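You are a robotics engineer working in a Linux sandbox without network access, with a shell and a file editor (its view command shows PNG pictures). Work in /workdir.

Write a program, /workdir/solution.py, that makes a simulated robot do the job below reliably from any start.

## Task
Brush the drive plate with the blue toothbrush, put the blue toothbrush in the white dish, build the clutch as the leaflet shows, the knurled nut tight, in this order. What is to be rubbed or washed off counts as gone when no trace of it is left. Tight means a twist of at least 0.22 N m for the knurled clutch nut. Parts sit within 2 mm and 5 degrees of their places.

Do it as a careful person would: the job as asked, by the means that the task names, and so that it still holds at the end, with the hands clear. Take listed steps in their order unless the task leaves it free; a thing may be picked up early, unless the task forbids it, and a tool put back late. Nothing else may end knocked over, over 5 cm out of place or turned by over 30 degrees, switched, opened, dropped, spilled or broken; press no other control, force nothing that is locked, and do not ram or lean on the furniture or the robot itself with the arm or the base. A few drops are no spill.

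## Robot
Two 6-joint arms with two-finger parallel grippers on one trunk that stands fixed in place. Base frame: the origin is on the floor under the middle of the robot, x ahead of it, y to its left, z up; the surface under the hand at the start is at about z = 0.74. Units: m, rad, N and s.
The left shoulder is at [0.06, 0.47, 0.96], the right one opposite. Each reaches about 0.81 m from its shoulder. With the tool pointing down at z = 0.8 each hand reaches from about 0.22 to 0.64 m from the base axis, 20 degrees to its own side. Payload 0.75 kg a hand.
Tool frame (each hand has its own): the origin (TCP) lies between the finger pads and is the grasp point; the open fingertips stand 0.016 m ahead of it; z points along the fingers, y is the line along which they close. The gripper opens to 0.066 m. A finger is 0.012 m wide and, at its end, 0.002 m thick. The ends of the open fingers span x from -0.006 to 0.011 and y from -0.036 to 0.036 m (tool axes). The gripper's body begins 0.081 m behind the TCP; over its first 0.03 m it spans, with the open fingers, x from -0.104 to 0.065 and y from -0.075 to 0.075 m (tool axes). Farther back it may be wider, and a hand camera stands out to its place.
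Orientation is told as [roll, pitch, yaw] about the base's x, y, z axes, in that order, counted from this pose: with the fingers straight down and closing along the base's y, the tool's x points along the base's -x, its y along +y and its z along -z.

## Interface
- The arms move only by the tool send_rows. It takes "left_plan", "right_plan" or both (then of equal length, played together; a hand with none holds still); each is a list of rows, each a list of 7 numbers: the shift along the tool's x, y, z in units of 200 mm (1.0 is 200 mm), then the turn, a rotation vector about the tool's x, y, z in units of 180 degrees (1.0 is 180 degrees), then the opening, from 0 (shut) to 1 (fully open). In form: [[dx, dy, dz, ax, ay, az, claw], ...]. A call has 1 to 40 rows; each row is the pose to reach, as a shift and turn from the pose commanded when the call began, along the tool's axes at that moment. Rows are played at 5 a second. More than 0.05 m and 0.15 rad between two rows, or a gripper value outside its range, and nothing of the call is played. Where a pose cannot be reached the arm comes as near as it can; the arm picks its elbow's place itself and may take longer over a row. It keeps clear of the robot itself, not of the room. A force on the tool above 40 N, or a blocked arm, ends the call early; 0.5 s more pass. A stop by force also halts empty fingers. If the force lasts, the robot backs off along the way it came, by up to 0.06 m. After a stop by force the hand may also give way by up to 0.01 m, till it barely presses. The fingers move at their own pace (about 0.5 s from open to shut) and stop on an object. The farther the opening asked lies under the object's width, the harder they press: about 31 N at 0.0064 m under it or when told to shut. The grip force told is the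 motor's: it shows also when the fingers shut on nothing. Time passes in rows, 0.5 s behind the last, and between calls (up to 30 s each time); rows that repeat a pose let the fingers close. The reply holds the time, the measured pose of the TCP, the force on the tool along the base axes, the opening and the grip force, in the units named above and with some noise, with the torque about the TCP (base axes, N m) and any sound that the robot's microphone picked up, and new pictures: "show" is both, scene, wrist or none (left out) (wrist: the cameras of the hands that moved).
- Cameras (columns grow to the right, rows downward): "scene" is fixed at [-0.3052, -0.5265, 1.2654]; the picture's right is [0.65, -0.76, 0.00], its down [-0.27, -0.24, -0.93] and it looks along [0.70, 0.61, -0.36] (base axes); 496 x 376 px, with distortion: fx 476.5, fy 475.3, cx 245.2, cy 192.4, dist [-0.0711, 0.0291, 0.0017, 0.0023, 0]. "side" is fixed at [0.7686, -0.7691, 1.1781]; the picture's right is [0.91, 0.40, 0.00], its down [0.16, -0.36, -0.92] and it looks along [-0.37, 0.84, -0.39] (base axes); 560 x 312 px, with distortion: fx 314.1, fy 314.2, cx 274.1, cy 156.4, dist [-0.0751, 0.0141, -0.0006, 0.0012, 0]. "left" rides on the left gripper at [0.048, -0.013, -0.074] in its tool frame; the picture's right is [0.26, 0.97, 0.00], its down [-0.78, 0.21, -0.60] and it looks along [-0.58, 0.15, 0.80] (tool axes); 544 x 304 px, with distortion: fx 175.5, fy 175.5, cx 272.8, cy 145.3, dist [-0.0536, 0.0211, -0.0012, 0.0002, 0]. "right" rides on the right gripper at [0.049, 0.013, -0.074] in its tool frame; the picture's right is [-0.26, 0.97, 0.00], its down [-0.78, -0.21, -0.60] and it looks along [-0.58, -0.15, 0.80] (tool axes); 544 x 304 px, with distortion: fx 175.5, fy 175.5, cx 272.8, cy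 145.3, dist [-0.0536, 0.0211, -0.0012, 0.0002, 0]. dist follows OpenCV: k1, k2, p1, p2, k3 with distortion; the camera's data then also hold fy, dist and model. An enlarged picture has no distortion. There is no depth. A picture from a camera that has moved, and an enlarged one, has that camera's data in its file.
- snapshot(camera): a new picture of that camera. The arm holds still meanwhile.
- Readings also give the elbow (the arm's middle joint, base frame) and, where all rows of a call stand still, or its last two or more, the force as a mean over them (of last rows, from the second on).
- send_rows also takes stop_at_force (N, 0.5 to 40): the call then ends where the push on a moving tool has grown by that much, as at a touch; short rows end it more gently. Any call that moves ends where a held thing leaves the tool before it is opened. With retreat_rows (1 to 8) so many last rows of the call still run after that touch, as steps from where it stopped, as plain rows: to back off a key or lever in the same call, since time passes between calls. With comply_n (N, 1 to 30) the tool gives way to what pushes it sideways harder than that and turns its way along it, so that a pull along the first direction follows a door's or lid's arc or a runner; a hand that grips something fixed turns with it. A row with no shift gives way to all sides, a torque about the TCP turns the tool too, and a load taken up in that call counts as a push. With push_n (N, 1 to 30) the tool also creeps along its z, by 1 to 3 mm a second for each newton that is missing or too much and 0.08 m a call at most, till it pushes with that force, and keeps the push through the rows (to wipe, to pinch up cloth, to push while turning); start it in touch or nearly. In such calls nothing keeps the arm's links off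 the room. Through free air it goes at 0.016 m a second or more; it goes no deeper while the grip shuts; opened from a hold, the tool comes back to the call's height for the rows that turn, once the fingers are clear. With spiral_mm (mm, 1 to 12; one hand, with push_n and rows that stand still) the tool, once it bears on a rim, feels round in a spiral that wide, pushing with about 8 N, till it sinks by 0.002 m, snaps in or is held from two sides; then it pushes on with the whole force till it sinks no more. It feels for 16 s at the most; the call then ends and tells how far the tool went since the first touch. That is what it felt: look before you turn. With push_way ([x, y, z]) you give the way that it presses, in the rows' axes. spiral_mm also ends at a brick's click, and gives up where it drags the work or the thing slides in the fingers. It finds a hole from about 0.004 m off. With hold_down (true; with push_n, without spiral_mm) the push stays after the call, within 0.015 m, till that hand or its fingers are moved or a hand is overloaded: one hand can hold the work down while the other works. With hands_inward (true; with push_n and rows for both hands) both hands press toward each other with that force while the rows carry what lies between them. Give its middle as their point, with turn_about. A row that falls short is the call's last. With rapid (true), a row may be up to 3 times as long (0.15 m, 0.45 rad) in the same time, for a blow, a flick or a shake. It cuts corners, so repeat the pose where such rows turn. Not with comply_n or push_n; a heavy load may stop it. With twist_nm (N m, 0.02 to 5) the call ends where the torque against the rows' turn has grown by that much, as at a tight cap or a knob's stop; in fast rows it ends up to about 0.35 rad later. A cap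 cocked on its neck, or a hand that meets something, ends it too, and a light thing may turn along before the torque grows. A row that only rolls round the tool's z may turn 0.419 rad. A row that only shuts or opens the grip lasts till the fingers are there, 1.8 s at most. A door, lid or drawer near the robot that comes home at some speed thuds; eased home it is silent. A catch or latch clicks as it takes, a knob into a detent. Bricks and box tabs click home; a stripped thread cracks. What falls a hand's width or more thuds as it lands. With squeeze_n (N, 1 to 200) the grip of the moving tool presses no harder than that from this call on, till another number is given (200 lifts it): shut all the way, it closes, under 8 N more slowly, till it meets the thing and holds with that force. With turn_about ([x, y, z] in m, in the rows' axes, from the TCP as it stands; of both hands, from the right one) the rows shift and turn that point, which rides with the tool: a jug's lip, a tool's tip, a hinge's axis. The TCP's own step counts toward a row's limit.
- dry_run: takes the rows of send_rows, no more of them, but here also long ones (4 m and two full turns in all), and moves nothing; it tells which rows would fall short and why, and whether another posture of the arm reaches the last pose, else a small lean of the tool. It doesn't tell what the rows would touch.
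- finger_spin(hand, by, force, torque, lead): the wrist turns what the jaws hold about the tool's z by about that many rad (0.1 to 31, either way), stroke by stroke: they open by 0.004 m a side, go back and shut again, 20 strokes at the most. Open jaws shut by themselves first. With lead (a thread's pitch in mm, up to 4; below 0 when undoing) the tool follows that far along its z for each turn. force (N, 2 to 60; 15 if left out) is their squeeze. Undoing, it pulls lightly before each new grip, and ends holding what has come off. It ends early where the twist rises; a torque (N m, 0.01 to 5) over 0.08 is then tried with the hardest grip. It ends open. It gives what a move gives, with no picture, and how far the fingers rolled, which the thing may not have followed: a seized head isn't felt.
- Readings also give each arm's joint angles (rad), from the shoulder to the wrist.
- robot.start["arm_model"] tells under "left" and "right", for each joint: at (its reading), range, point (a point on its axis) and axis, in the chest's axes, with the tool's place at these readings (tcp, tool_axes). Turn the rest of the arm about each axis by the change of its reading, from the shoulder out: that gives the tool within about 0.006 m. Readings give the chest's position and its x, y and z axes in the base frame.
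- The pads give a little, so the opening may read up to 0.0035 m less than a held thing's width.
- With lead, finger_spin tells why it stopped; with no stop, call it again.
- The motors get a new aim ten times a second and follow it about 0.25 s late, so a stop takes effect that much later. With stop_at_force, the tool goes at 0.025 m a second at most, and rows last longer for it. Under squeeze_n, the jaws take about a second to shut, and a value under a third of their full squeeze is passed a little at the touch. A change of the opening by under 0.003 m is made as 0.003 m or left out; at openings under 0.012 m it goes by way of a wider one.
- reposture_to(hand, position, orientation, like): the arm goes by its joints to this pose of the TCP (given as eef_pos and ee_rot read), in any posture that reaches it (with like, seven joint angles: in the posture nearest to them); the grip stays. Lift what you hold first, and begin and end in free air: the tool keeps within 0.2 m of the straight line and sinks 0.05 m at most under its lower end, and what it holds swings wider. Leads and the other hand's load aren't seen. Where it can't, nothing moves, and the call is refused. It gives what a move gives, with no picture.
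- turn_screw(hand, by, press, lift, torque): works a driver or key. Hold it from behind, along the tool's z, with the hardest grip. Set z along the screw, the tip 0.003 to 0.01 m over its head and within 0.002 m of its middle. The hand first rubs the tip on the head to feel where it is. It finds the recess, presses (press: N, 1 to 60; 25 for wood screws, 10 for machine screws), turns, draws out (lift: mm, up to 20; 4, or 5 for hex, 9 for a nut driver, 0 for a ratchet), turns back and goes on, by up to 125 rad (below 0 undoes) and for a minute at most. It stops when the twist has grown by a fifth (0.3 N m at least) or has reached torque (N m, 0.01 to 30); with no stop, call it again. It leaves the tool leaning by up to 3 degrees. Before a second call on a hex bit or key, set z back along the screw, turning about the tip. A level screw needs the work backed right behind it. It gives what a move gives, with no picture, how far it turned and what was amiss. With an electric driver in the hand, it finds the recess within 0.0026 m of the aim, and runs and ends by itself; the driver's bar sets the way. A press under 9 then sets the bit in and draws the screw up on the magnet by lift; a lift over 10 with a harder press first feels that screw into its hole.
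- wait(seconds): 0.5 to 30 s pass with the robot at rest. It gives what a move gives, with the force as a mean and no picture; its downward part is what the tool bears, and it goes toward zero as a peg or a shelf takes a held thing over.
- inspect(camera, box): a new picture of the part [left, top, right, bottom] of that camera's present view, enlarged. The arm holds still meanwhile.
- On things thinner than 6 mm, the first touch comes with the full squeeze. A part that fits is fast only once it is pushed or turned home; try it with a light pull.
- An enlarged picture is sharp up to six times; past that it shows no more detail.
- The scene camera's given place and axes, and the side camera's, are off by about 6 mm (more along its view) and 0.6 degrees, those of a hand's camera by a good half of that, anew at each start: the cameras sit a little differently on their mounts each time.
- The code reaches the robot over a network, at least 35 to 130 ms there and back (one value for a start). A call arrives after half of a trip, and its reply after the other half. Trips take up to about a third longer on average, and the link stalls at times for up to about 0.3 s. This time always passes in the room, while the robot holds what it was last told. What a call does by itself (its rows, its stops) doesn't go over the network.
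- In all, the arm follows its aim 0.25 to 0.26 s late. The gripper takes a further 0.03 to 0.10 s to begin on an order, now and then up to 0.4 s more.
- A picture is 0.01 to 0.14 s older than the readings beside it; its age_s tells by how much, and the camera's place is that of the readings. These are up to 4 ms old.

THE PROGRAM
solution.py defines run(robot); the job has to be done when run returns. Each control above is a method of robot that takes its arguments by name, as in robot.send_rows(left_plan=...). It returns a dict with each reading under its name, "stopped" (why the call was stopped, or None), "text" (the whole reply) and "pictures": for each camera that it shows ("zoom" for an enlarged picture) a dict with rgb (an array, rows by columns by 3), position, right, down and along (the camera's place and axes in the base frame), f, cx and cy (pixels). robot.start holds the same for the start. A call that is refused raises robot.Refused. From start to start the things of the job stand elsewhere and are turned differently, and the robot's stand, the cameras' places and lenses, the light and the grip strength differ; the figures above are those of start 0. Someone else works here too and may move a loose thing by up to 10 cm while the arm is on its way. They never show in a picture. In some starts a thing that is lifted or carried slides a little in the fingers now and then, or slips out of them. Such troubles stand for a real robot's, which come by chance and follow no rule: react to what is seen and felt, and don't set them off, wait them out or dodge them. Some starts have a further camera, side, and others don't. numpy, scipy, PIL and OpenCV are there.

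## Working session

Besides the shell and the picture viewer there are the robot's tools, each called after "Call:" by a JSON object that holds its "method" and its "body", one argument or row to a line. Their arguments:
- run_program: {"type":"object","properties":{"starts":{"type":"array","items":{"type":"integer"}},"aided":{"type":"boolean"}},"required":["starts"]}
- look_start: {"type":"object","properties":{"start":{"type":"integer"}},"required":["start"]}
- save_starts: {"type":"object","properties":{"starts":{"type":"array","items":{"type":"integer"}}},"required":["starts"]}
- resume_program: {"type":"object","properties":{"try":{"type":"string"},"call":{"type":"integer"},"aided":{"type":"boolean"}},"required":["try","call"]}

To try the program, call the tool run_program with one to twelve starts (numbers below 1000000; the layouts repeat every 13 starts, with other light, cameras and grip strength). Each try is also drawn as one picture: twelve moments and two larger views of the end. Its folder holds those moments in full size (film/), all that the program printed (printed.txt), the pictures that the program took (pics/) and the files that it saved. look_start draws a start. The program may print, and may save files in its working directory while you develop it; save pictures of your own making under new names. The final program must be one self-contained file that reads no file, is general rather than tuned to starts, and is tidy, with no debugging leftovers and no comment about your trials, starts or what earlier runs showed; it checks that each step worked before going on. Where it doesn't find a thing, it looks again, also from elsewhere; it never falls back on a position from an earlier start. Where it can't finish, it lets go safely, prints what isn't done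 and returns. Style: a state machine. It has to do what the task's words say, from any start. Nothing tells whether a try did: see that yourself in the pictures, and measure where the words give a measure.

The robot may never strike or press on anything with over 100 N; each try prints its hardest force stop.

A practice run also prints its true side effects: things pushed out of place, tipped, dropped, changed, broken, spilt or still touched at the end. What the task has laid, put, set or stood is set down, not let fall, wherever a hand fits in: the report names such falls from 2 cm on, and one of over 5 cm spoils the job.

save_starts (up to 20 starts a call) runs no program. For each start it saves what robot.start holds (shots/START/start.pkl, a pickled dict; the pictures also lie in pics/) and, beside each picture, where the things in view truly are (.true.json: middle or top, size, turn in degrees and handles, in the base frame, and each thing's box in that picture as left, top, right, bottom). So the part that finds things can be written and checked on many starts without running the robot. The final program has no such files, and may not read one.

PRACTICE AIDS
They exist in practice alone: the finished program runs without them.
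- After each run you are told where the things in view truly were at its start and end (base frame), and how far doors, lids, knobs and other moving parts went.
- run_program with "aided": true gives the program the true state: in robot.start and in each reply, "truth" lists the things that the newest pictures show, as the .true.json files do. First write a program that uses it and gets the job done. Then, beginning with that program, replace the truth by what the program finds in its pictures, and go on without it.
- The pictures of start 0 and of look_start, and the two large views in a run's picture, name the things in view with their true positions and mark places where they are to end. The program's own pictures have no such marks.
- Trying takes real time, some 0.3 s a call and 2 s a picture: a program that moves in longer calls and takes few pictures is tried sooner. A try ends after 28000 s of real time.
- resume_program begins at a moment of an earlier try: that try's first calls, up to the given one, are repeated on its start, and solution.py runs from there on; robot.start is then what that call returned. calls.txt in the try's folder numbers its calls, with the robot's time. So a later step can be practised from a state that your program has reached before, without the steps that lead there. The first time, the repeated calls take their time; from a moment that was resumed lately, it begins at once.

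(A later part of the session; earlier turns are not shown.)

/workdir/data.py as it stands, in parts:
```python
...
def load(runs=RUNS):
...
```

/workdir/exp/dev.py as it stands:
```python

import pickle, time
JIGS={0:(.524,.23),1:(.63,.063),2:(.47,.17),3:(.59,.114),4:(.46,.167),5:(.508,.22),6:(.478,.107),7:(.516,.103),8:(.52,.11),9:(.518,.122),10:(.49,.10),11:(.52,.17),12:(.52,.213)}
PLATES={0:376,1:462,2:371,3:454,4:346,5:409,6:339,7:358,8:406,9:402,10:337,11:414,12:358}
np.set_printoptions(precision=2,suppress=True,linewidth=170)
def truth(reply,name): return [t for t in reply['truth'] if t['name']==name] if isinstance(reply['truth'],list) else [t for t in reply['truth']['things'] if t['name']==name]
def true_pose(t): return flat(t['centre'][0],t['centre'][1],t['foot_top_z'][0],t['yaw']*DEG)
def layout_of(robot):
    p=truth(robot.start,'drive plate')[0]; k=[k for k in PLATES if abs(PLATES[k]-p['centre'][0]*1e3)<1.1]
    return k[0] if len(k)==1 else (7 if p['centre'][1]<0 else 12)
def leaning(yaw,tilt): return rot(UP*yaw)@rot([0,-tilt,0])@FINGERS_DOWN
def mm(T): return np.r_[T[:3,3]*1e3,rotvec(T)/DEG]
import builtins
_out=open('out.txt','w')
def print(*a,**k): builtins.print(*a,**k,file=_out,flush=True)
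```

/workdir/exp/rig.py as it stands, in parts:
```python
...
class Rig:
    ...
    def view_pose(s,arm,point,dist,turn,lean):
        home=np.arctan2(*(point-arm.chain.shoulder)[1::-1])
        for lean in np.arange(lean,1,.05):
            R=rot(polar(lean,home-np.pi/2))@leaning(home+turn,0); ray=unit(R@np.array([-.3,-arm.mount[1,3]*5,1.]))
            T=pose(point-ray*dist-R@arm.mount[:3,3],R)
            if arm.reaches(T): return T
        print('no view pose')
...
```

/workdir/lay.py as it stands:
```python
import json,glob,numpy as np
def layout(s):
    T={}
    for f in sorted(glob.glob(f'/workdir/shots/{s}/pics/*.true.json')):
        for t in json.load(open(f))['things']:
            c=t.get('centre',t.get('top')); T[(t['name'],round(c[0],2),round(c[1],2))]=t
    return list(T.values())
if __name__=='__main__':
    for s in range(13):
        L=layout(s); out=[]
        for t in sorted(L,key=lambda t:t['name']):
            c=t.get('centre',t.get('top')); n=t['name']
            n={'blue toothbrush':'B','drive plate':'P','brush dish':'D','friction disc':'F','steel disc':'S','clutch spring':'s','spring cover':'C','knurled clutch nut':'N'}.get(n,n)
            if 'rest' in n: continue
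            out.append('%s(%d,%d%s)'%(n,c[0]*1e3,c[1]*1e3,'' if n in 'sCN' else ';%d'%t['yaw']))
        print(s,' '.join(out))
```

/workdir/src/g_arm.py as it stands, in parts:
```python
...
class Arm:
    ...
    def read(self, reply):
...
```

View /workdir/start0/pics/000_scene.png

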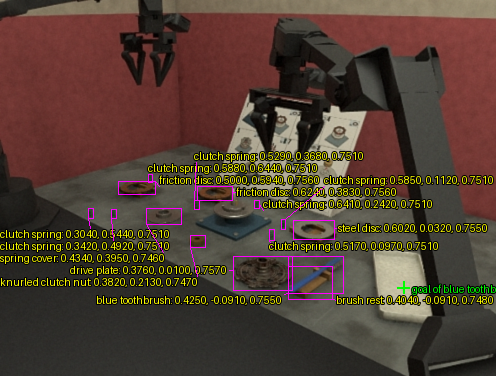

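```bash
cd /workdir && python3 lay.py; python3 -c "
import pickle
s=pickle.load(open('shots/2/start.pkl','rb'))
import pprint
pprint.pprint(s['arm_model']['left'])
print(s.keys())
"; cat runs/013*/out.txt; ls runs/013*; cat mont.py mk.py lib.py
```

```text
0 B(425,-91;-1) D(516,-233;-61) s(588,644) s(304,544) s(342,492) s(517,97) s(529,368) s(641,242) s(585,112) P(376,10;92) F(624,383;-93) F(500,594;-87) N(382,213) C(434,395) S(602,32;-97)
1 B(496,-244;8) D(587,-354;-98) s(639,319) s(520,155) s(475,53) s(593,-34) s(451,93) s(409,363) s(529,0) P(462,-95;88) F(712,212;-92) F(658,427;-95) N(453,307) C(546,243) S(697,-146;-104)
2 B(462,-114;-8) D(495,-280;-87) s(316,533) s(382,440) s(549,113) s(286,372) s(434,360) s(380,307) s(359,647) P(371,3;-89) F(539,347;-101) F(556,535;-97) N(275,129) C(283,278) S(545,-8;-91)
3 B(435,-189;-3) D(545,-323;-106) s(546,233) s(427,371) s(546,371) s(494,241) P(454,-68;21) F(654,312;-79) F(682,483;-88) N(396,325) C(414,114) S(649,-62;-66) white dish(545,-323;-106)
4 B(382,-130;5) D(435,-240;-85) s(331,445) s(332,385) s(613,164) s(540,62) s(554,442) s(593,324) s(619,99) P(346,5;114) F(489,343;-109) F(534,527;-98) N(385,309) C(290,178) S(556,-21;-92)
5 B(417,-87;-8) D(537,-224;-115) s(381,570) s(600,334) s(372,252) s(411,519) s(504,331) s(290,295) P(409,53;54) F(576,418;-83) F(565,552;-89) N(648,228) C(433,418) S(601,53;-61)
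6 B(465,-189;17) D(481,-346;-78) s(355,419) s(571,395) s(367,595) s(607,345) s(401,343) s(361,107) s(604,126) P(339,-5;-13) F(508,296;-107) F(528,487;-106) N(323,326) C(333,221) S(525,-71;-101)
7 B(438,-199;-2) D(439,-312;-78) s(662,230) s(533,373) s(373,439) s(435,417) s(684,355) s(352,500) s(403,455) P(358,-50;122) F(583,262;-92) F(551,500;-71) N(636,151) C(432,319) S(556,-103;-84)
8 B(433,-212;7) D(492,-329;-84) s(279,95) s(321,332) s(327,399) s(653,209) s(318,135) s(419,440) s(409,356) P(406,-75;175) F(620,299;-79) F(537,466;-94) N(365,55) C(389,225) S(608,-97;-103)
9 B(438,-185;0) D(441,-329;-64) s(287,149) s(437,302) s(502,306) s(446,219) s(286,216) s(441,344) s(639,152) P(402,-64;71) F(579,283;-90) F(637,430;-89) N(366,304) C(369,177) S(587,-100;-97)
10 B(355,-188;-2) D(404,-291;-87) s(573,460) s(359,258) s(284,461) s(406,237) s(268,529) s(622,508) s(435,215) P(337,-42;-31) F(549,277;-75) F(456,501;-68) N(317,316) C(307,122) S(571,-51;-111)
11 B(413,-114;-2) D(495,-284;-112) s(463,261) s(323,357) s(484,411) s(564,420) s(492,331) s(487,530) s(475,295) P(414,16;-103) F(584,332;-92) F(594,521;-115) N(396,134) C(360,245) S(579,-46;-88)
12 B(398,-86;-1) D(539,-235;-116) s(396,456) s(376,626) s(422,535) s(375,559) s(355,503) s(485,507) s(489,346) P(358,19;87) F(573,418;-86) F(579,571;-80) N(622,220) C(368,292) S(546,20;-73)
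{'at': [0.88541, 0.17453, 0.0, 1.35856, 0.00209, 1.62368, 0.88261],
 'axis': [[0.0, 0.0, -1.0],
          [0.7742, 0.6329, 0.0],
          [0.0, 0.0, 0.0],
          [0.7742, 0.6329, 0.0],
          [-0.6325, 0.7737, -0.0378],
          [0.7743, 0.6329, -0.002],
          [0.0112, -0.0104, 0.9999]],
 'point': [[0.06, 0.47, -0.048],
           [0.06, 0.47, 0.0],
           [0.06, 0.47, 0.0],
           [0.1301, 0.3843, 0.2851],
           [0.2566, 0.2295, 0.2927],
           [0.3198, 0.1522, 0.2964],
           [0.3187, 0.1533, 0.1917]],
 'range': [[-3.05433, 3.05433],
           [-1.81514, 1.22173],
           [0.0, 0.0],
           [0.03491, 3.10669],
           [-3.05433, 3.05433],
           [-1.8326, 2.19911],
           [-3.05433, 3.05433]],
 'slides': [False, False, False, False, False, False, False],
 'tcp': [0.3177, 0.1543, 0.0967],
 'tool_axes': [[-0.9999, 0.0022, 0.0104],
               [0.0023, 0.9999, 0.0104],
               [-0.0104, 0.0104, -0.9999]]}
dict_keys(['stopped', 'text', 'time', 'left_eef_pos', 'left_ee_rot', 'left_wrist_force', 'left_torque', 'left_width', 'left_gripper_force', 'left_joint angles', 'left_elbow', 'right_eef_pos', 'right_ee_rot', 'right_wrist_force', 'right_torque', 'right_width', 'right_gripper_force', 'right_joint angles', 'right_elbow', 'chest position', 'chest axes', 'pictures', 'arm_model'])
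 sight jig 0.39 0.92 333 innov [ 9.75  4.19 -0.83  1.53 -2.54  0.56]
 sight jig 0.39 0.84 293 innov [-0.97  0.67  0.75 -0.31  0.52 -0.  ]
 sight jig 0.48 0.79 279 innov [-1.56  0.9  -0.39  0.25  0.37 -0.33]
no view pose
calls.txt
d001_jig.png
d002_jig.png
d003_jig.png
film
film.png
log.pkl
out.txt
pics
printed.txt
solution.py
import sys,cv2,numpy as np,os
def mont(files,out,cols=3,scale=1.0):
    ims=[]
    for f in files:
        im=cv2.imread(f)
        if scale!=1: im=cv2.resize(im,None,fx=scale,fy=scale,interpolation=cv2.INTER_CUBIC if scale>1 else cv2.INTER_AREA)
        cv2.putText(im,os.path.basename(f)[:-4],(3,14),0,0.5,(0,255,255),1)
        ims.append(im)
    h=max(i.shape[0] for i in ims); w=max(i.shape[1] for i in ims)
    ims=[np.pad(i,((0,h-i.shape[0]),(0,w-i.shape[1]),(0,0))) for i in ims]
    while len(ims)%cols: ims.append(ims[0]*0)
    cv2.imwrite(out,np.vstack([np.hstack(ims[i:i+cols]) for i in range(0,len(ims),cols)]))
if __name__=='__main__':
    mont(sys.argv[3:],'/workdir/v/a.png',int(sys.argv[1]),float(sys.argv[2]))
"""mk.py exp/x.py : solution.py = src modules + that file"""
import sys,glob
mods=sorted(glob.glob('/workdir/src/[a-z]_*.py'))
open('/workdir/solution.py','w').write(''.join(open(f).read() for f in mods+sys.argv[1:]))
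import glob,os
for _f in sorted(glob.glob('/workdir/src/[a-z]_*.py')): exec(compile(open(_f).read(),_f,'exec'),globals())
```

```bash
cd /workdir && python3 - <<'E'
s=open('exp/rig.py').read()
s=s.replace("for lean in np.arange(lean,1,.05):","for lean in sorted(np.arange(-.3,1,.05),key=lambda l:abs(l-lean)):")
open('exp/rig.py','w').write(s)
E
python3 mk.py exp/dev.py exp/rig.py exp/e3.py
```

```text
(no output)
```

Call:
{"method": "run_program", "body": {
  "starts": [2],
  "aided": true
}}

```text
start 2: the program ran to its end; ended at 224 s after 124 calls; force stops 1, the hardest at 44 N; side effects: none; picture: runs/014_start2/film.png
truly, at the start (base frame, m): blue toothbrush middle [0.462, -0.114, 0.755], turned -8.0 degrees; drive plate middle [0.371, 0.003, 0.757], turned -89.0 degrees; brush dish top [0.495, -0.28, 0.744], turned -87.0 degrees; friction disc middle [0.539, 0.347, 0.756], turned -101.0 degrees; steel disc middle [0.545, -0.008, 0.755], turned -91.0 degrees; friction disc middle [0.556, 0.535, 0.756], turned -97.0 degrees; clutch spring middle [0.316, 0.533, 0.751], turned 36.0 degrees; clutch spring middle [0.382, 0.44, 0.751], turned 0.0 degrees; clutch spring middle [0.549, 0.113, 0.751], turned -105.0 degrees; clutch spring middle [0.286, 0.372, 0.751], turned -103.0 degrees; clutch spring middle [0.434, 0.36, 0.751], turned 1.0 degrees; clutch spring middle [0.38, 0.307, 0.751], turned -161.0 degrees; clutch spring middle [0.359, 0.647, 0.751], turned -68.0 degrees; spring cover middle [0.283, 0.278, 0.746], turned -120.0 degrees; knurled clutch nut middle [0.275, 0.129, 0.747], turned 34.0 degrees; brush rest middle [0.441, -0.111, 0.748], turned -8.0 degrees
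truly, at the end (base frame, m): blue toothbrush middle [0.462, -0.114, 0.755], turned -8.0 degrees; drive plate middle [0.371, 0.003, 0.757], turned -89.0 degrees; brush dish top [0.495, -0.28, 0.744], turned -87.0 degrees; friction disc middle [0.47, 0.17, 0.788], turned -96.0 degrees; steel disc middle [0.545, -0.005, 0.755], turned -91.0 degrees; friction disc middle [0.47, 0.17, 0.791], turned -135.0 degrees; clutch spring middle [0.316, 0.533, 0.751], turned 36.0 degrees; clutch spring middle [0.382, 0.44, 0.751], turned 0.0 degrees; clutch spring middle [0.549, 0.113, 0.751], turned -105.0 degrees; clutch spring middle [0.286, 0.372, 0.751], turned -103.0 degrees; clutch spring middle [0.434, 0.36, 0.751], turned 1.0 degrees; clutch spring middle [0.38, 0.307, 0.751], turned -161.0 degrees; clutch spring middle [0.359, 0.647, 0.751], turned -68.0 degrees; spring cover middle [0.283, 0.278, 0.746], turned -120.0 degrees; knurled clutch nut middle [0.275, 0.129, 0.747], turned 34.0 degrees; wooden rest middle [0.538, 0.346, 0.747], turned -101.0 degrees
```

```bash
cd /workdir && cat runs/014_start2/out.txt
```

```text
 sight jig 0.39 0.92 331 innov [ 9.75  4.19 -0.83  1.53 -2.54  0.56]
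 sight jig 0.39 0.86 295 innov [-1.04  0.64  0.71 -0.3   0.51  0.01]
 sight jig 0.48 0.78 273 innov [-1.12 -0.23 -1.52 -0.22  0.19 -0.09]
 sight jig 0.33 0.73 241 innov [-1.06 -0.63 -0.58 -0.1   0.34 -0.4 ]
 sight jig 0.44 0.90 298 innov [ 0.18 -0.33  0.24 -0.06 -0.14 -0.01]
 sight friction disc 0.26 0.97 229 innov [ 8.76 -3.03  0.62 -0.21 -0.75 -0.5 ]
 sight friction disc 0.49 0.92 163 innov [0.03 0.01 1.31 0.81 0.34 0.39]
   settle [ 0.27 -1.33 -0.39]
   settle [ 0.19 -0.07 -0.88]
  at grasp [-0.54  0.26  0.05] [-1.3 -0.1  3.9]
  closed [0.27 2.23 0.15] 0.017 32.5
  lifted 0.017 None
 in hand friction disc 0.32 0.71 96 innov [-3.66 -1.32 -0.52 -0.47  0.66 -0.17] width 0.017
 in hand friction disc 0.38 0.80 109 innov [-0.05 -0.02  0.61  0.01 -1.18 -0.63] width 0.017
 sight jig 0.34 0.75 50 innov [ 0.84 -0.48  0.78 -0.06 -0.52  0.4 ]
   settle [ 0.36  0.08 -0.06]
  down [-1.07  1.01 54.16  0.14  0.31 -0.1 ] [-0.2  1.3  4.5]
  down [-1.14  1.75 53.5   0.39  0.08 -0.71] [-2.7  2.6 16.8]
 in hand friction disc 0.37 0.79 107 innov [-0.15 -0.11  0.39 -0.59 -0.98 -0.42] width 0.0166
  held at [-1.29  1.64 53.89 -0.21 -0.9  -1.14]
  TRUTH friction disc [([8.0, 9.0, 56.0], -96.0, 3)]
  TRUTH friction disc [([8.0, 10.0, 54.0], -95.0, 7)]
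  TRUTH friction disc [([8.0, 10.0, 54.0], -95.0, 7)]
 sight friction disc 0.31 0.50 77 innov [-1.36  1.76  0.52  0.03 -0.09  0.47]
touch 0 ['3.8(F 2.0)', '0.7(F 10.3)', '0.5(F 22.0)', '0.3(F 32.5)']
touch 0.5 ['10.0(F 2.0)', '4.5(F 5.7)', '4.1(F 23.0)', '4.4(F 8.4)']
touch -0.4 ['2.3(F 1.9)', '1.2(F 9.1)', '1.0(F 19.3)', '0.8(F 27.6)']
 sight steel disc 0.34 0.93 249 innov [ 8.42 -9.93 -0.82 -0.4  -0.15 -0.98]
 sight steel disc 0.60 0.94 207 innov [-0.12 -0.02 -0.02 -0.    0.06  0.01]
   settle [1.89 2.15 2.06]
   settle [-1.13  3.58 -7.06]
   settle [-0.58  2.15 -0.33]
  at grasp [1.13 0.15 2.34] [-3.   2.1  1.8]
  closed [ 1.6  -0.55  3.53] 0.0 25.6
  lifted 0.0 None
 in hand steel disc 0.05 0.11 20 innov [-3.71 -1.48 -1.36  0.66  4.9  -0.07] width 0.0
 in hand steel disc 0.08 0.20 32 innov [ 0.44  0.3   0.35  0.56  0.08 -0.66] width 0.0
 sight jig 0.41 0.78 84 innov [-0.43 -0.05  1.08 -0.58 -0.17  0.4 ]
   settle [-2.48  1.63 -2.51]
   settle [ 0.74 -0.85  1.9 ]
   settle [1.63 0.23 1.62]
   settle [ 0.26 -0.52  0.58]
  down [-0.33 -0.33 54.09 -0.08 -0.04 -0.09] [ 1.  -1.7  1.9]
  down [ 0.22  0.97 49.77  0.39 -0.25 -0.05] [-1.9  1.3  8.3]
 in hand steel disc 0.22 0.55 50 innov [-0.18  1.58 -1.45 -4.2  -0.75  0.85] width 0.0
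  held at [ 0.05  2.56 48.33 -3.81 -0.99  0.79]
  TRUTH steel disc []
  TRUTH steel disc []
  TRUTH steel disc []
 sight steel disc 0.33 0.67 57 innov [ 0.59 -1.   -1.77 -0.01  0.26 -0.38]
 sight friction disc 0.28 0.96 231 innov [ 9.39  0.19  0.74  0.06 -0.72 -1.12]
 sight friction disc 0.48 0.92 164 innov [ 0.1  -0.04 -0.07 -0.45  0.27  0.35]
   settle [-1.51 -0.42  0.62]
   settle [-0.34 -0.16 -0.99]
  at grasp [-0.5  -0.07  0.28] [1.5 0.2 2. ]
  closed [-0.17  0.06 -0.54] 0.0178 33.2
  lifted 0.0178 None
 in hand friction disc 0.32 0.95 127 innov [-1.01  1.15  0.02  0.49  0.65  2.02] width 0.0178
 in hand friction disc 0.48 0.96 128 innov [-0.03  0.06 -0.05  0.16 -0.01  0.31] width 0.0178
 sight jig 0.37 0.77 53 innov [-0.34  0.28  1.21 -0.09 -0.16 -0.12]
   settle [-0.05  1.22 -1.34]
   settle [ 0.7   0.17 -0.46]
   settle [ 1.56 -0.44  0.35]
   settle [ 0.84 -0.4   1.03]
   settle [-0.09  0.13  0.38]
  down [ 0.07 -0.1  54.45 -0.06 -0.01  0.13] [ 1.6 -0.8  6.2]
  down [-0.64  2.55 54.6   0.71  0.1  -0.12] [-1.1  1.  16.2]
 in hand friction disc 0.48 0.83 110 innov [-0.11  0.04 -0.04  0.03 -0.1   0.04] width 0.0178
  held at [-0.75  2.59 54.57  0.74  0.01 -0.09]
  TRUTH friction disc [([7.0, 7.0, 48.0], -96.0, 0), ([8.0, 6.0, 57.0], -135.0, 1)]
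  TRUTH friction disc [([7.0, 7.0, 48.0], -96.0, 0), ([7.0, 7.0, 51.0], -135.0, 0)]
  TRUTH friction disc [([7.0, 7.0, 48.0], -96.0, 0), ([7.0, 7.0, 51.0], -135.0, 0)]
 sight friction disc 0.36 0.89 164 innov [ 0.11  0.42 -1.42 -0.13  0.14 -0.23]
```

View /workdir/runs/014_start2/film.png

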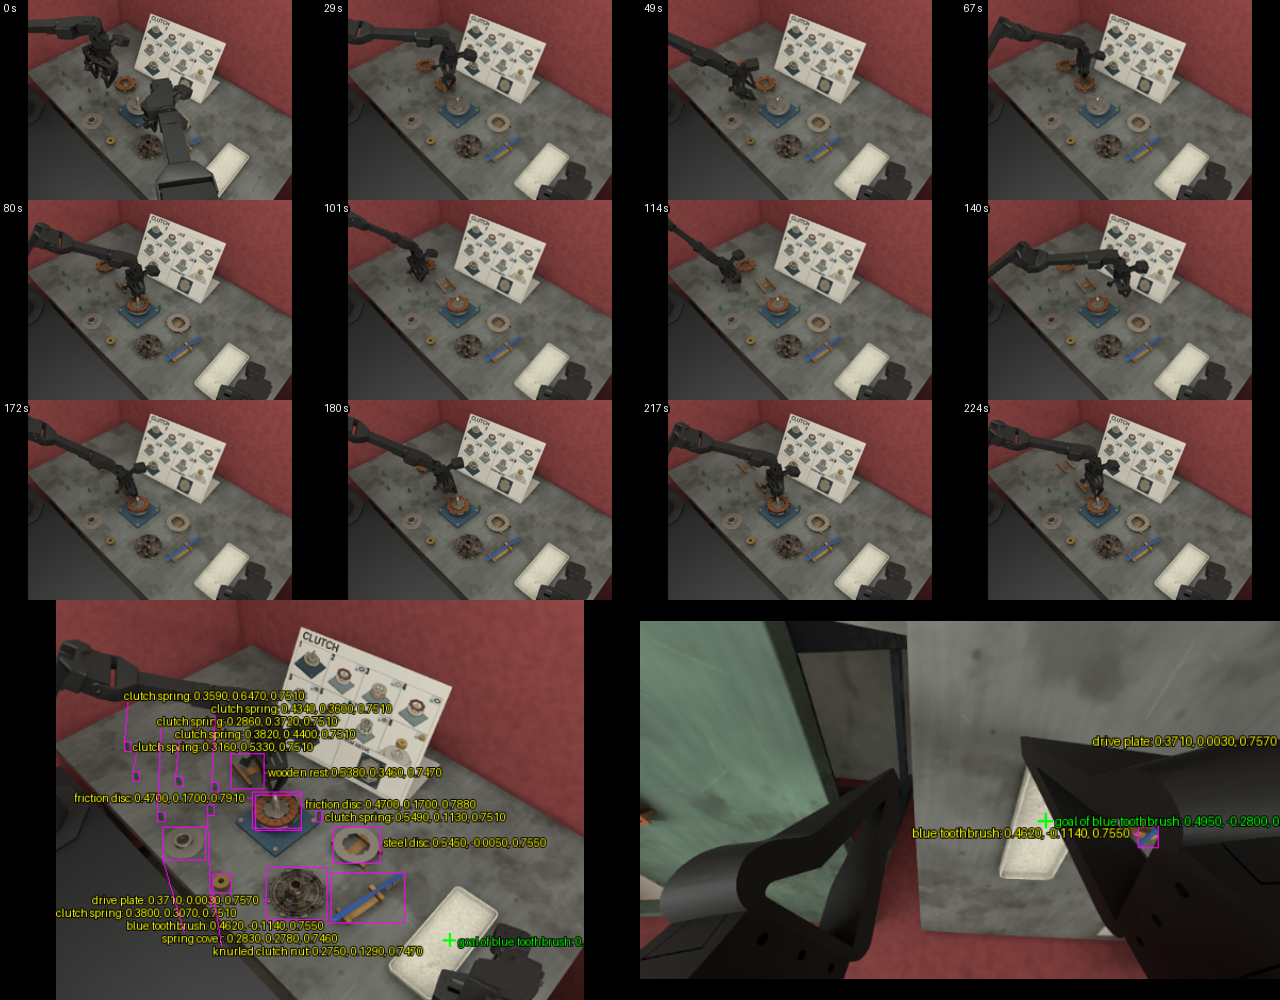

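```bash
cd /workdir && ls runs; ls runs/014_start2; python3 mont.py 3 1 runs/014_start2/d00[789]*.png runs/014_start2/d01[0-4]*.png runs/014_start2/d02[2-5]*.png; cat runs/014_start2/calls.txt | head -30
```

```text
002_start10
003_start10
004_start0
004_start1
004_start11
004_start12
004_start2
004_start3
004_start4
004_start5
004_start6
004_start7
004_start8
004_start9
005_start8
006_start2
007_start2
008_start10
008_start2
009_start2
010_start2
011_start2
012_start0
012_start10
012_start20
013_start2
014_start2
calls.txt
d001_jig.png
d002_jig.png
d003_jig.png
d004_jig.png
d005_jig.png
d006_frictiondisc.png
d007_frictiondisc.png
d008_heldfrictiondisc.png
d009_heldfrictiondisc.png
d010_jig.png
d011_heldfrictiondisc.png
d012_frictiondisc.png
d013_steeldisc.png
d014_steeldisc.png
d015_heldsteeldisc.png
d016_heldsteeldisc.png
d017_jig.png
d018_heldsteeldisc.png
d019_steeldisc.png
d020_frictiondisc.png
d021_frictiondisc.png
d022_heldfrictiondisc.png
d023_heldfrictiondisc.png
d024_jig.png
d025_heldfrictiondisc.png
d026_frictiondisc.png
film
film.png
log.pkl
out.txt
pics
printed.txt
solution.py
1 8.6 s send_rows
2 10.3 s send_rows
3 18.1 s send_rows
4 19.4 s send_rows
5 19.5 s inspect
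6 21.1 s send_rows
7 21.2 s inspect
8 29.2 s send_rows
9 29.3 s inspect
10 35.3 s send_rows
11 35.4 s inspect
12 42.0 s send_rows
13 42.1 s inspect
14 48.5 s send_rows
15 48.6 s inspect
16 54.4 s send_rows
17 54.5 s inspect
18 59.2 s send_rows
19 59.2 s inspect
20 61.5 s send_rows
21 61.5 s inspect
22 62.8 s send_rows
23 64.3 s send_rows
24 65.5 s send_rows
25 67.4 s send_rows
26 69.4 s send_rows
27 69.4 s inspect
28 73.7 s send_rows
29 73.7 s inspect
30 73.8 s inspect
```

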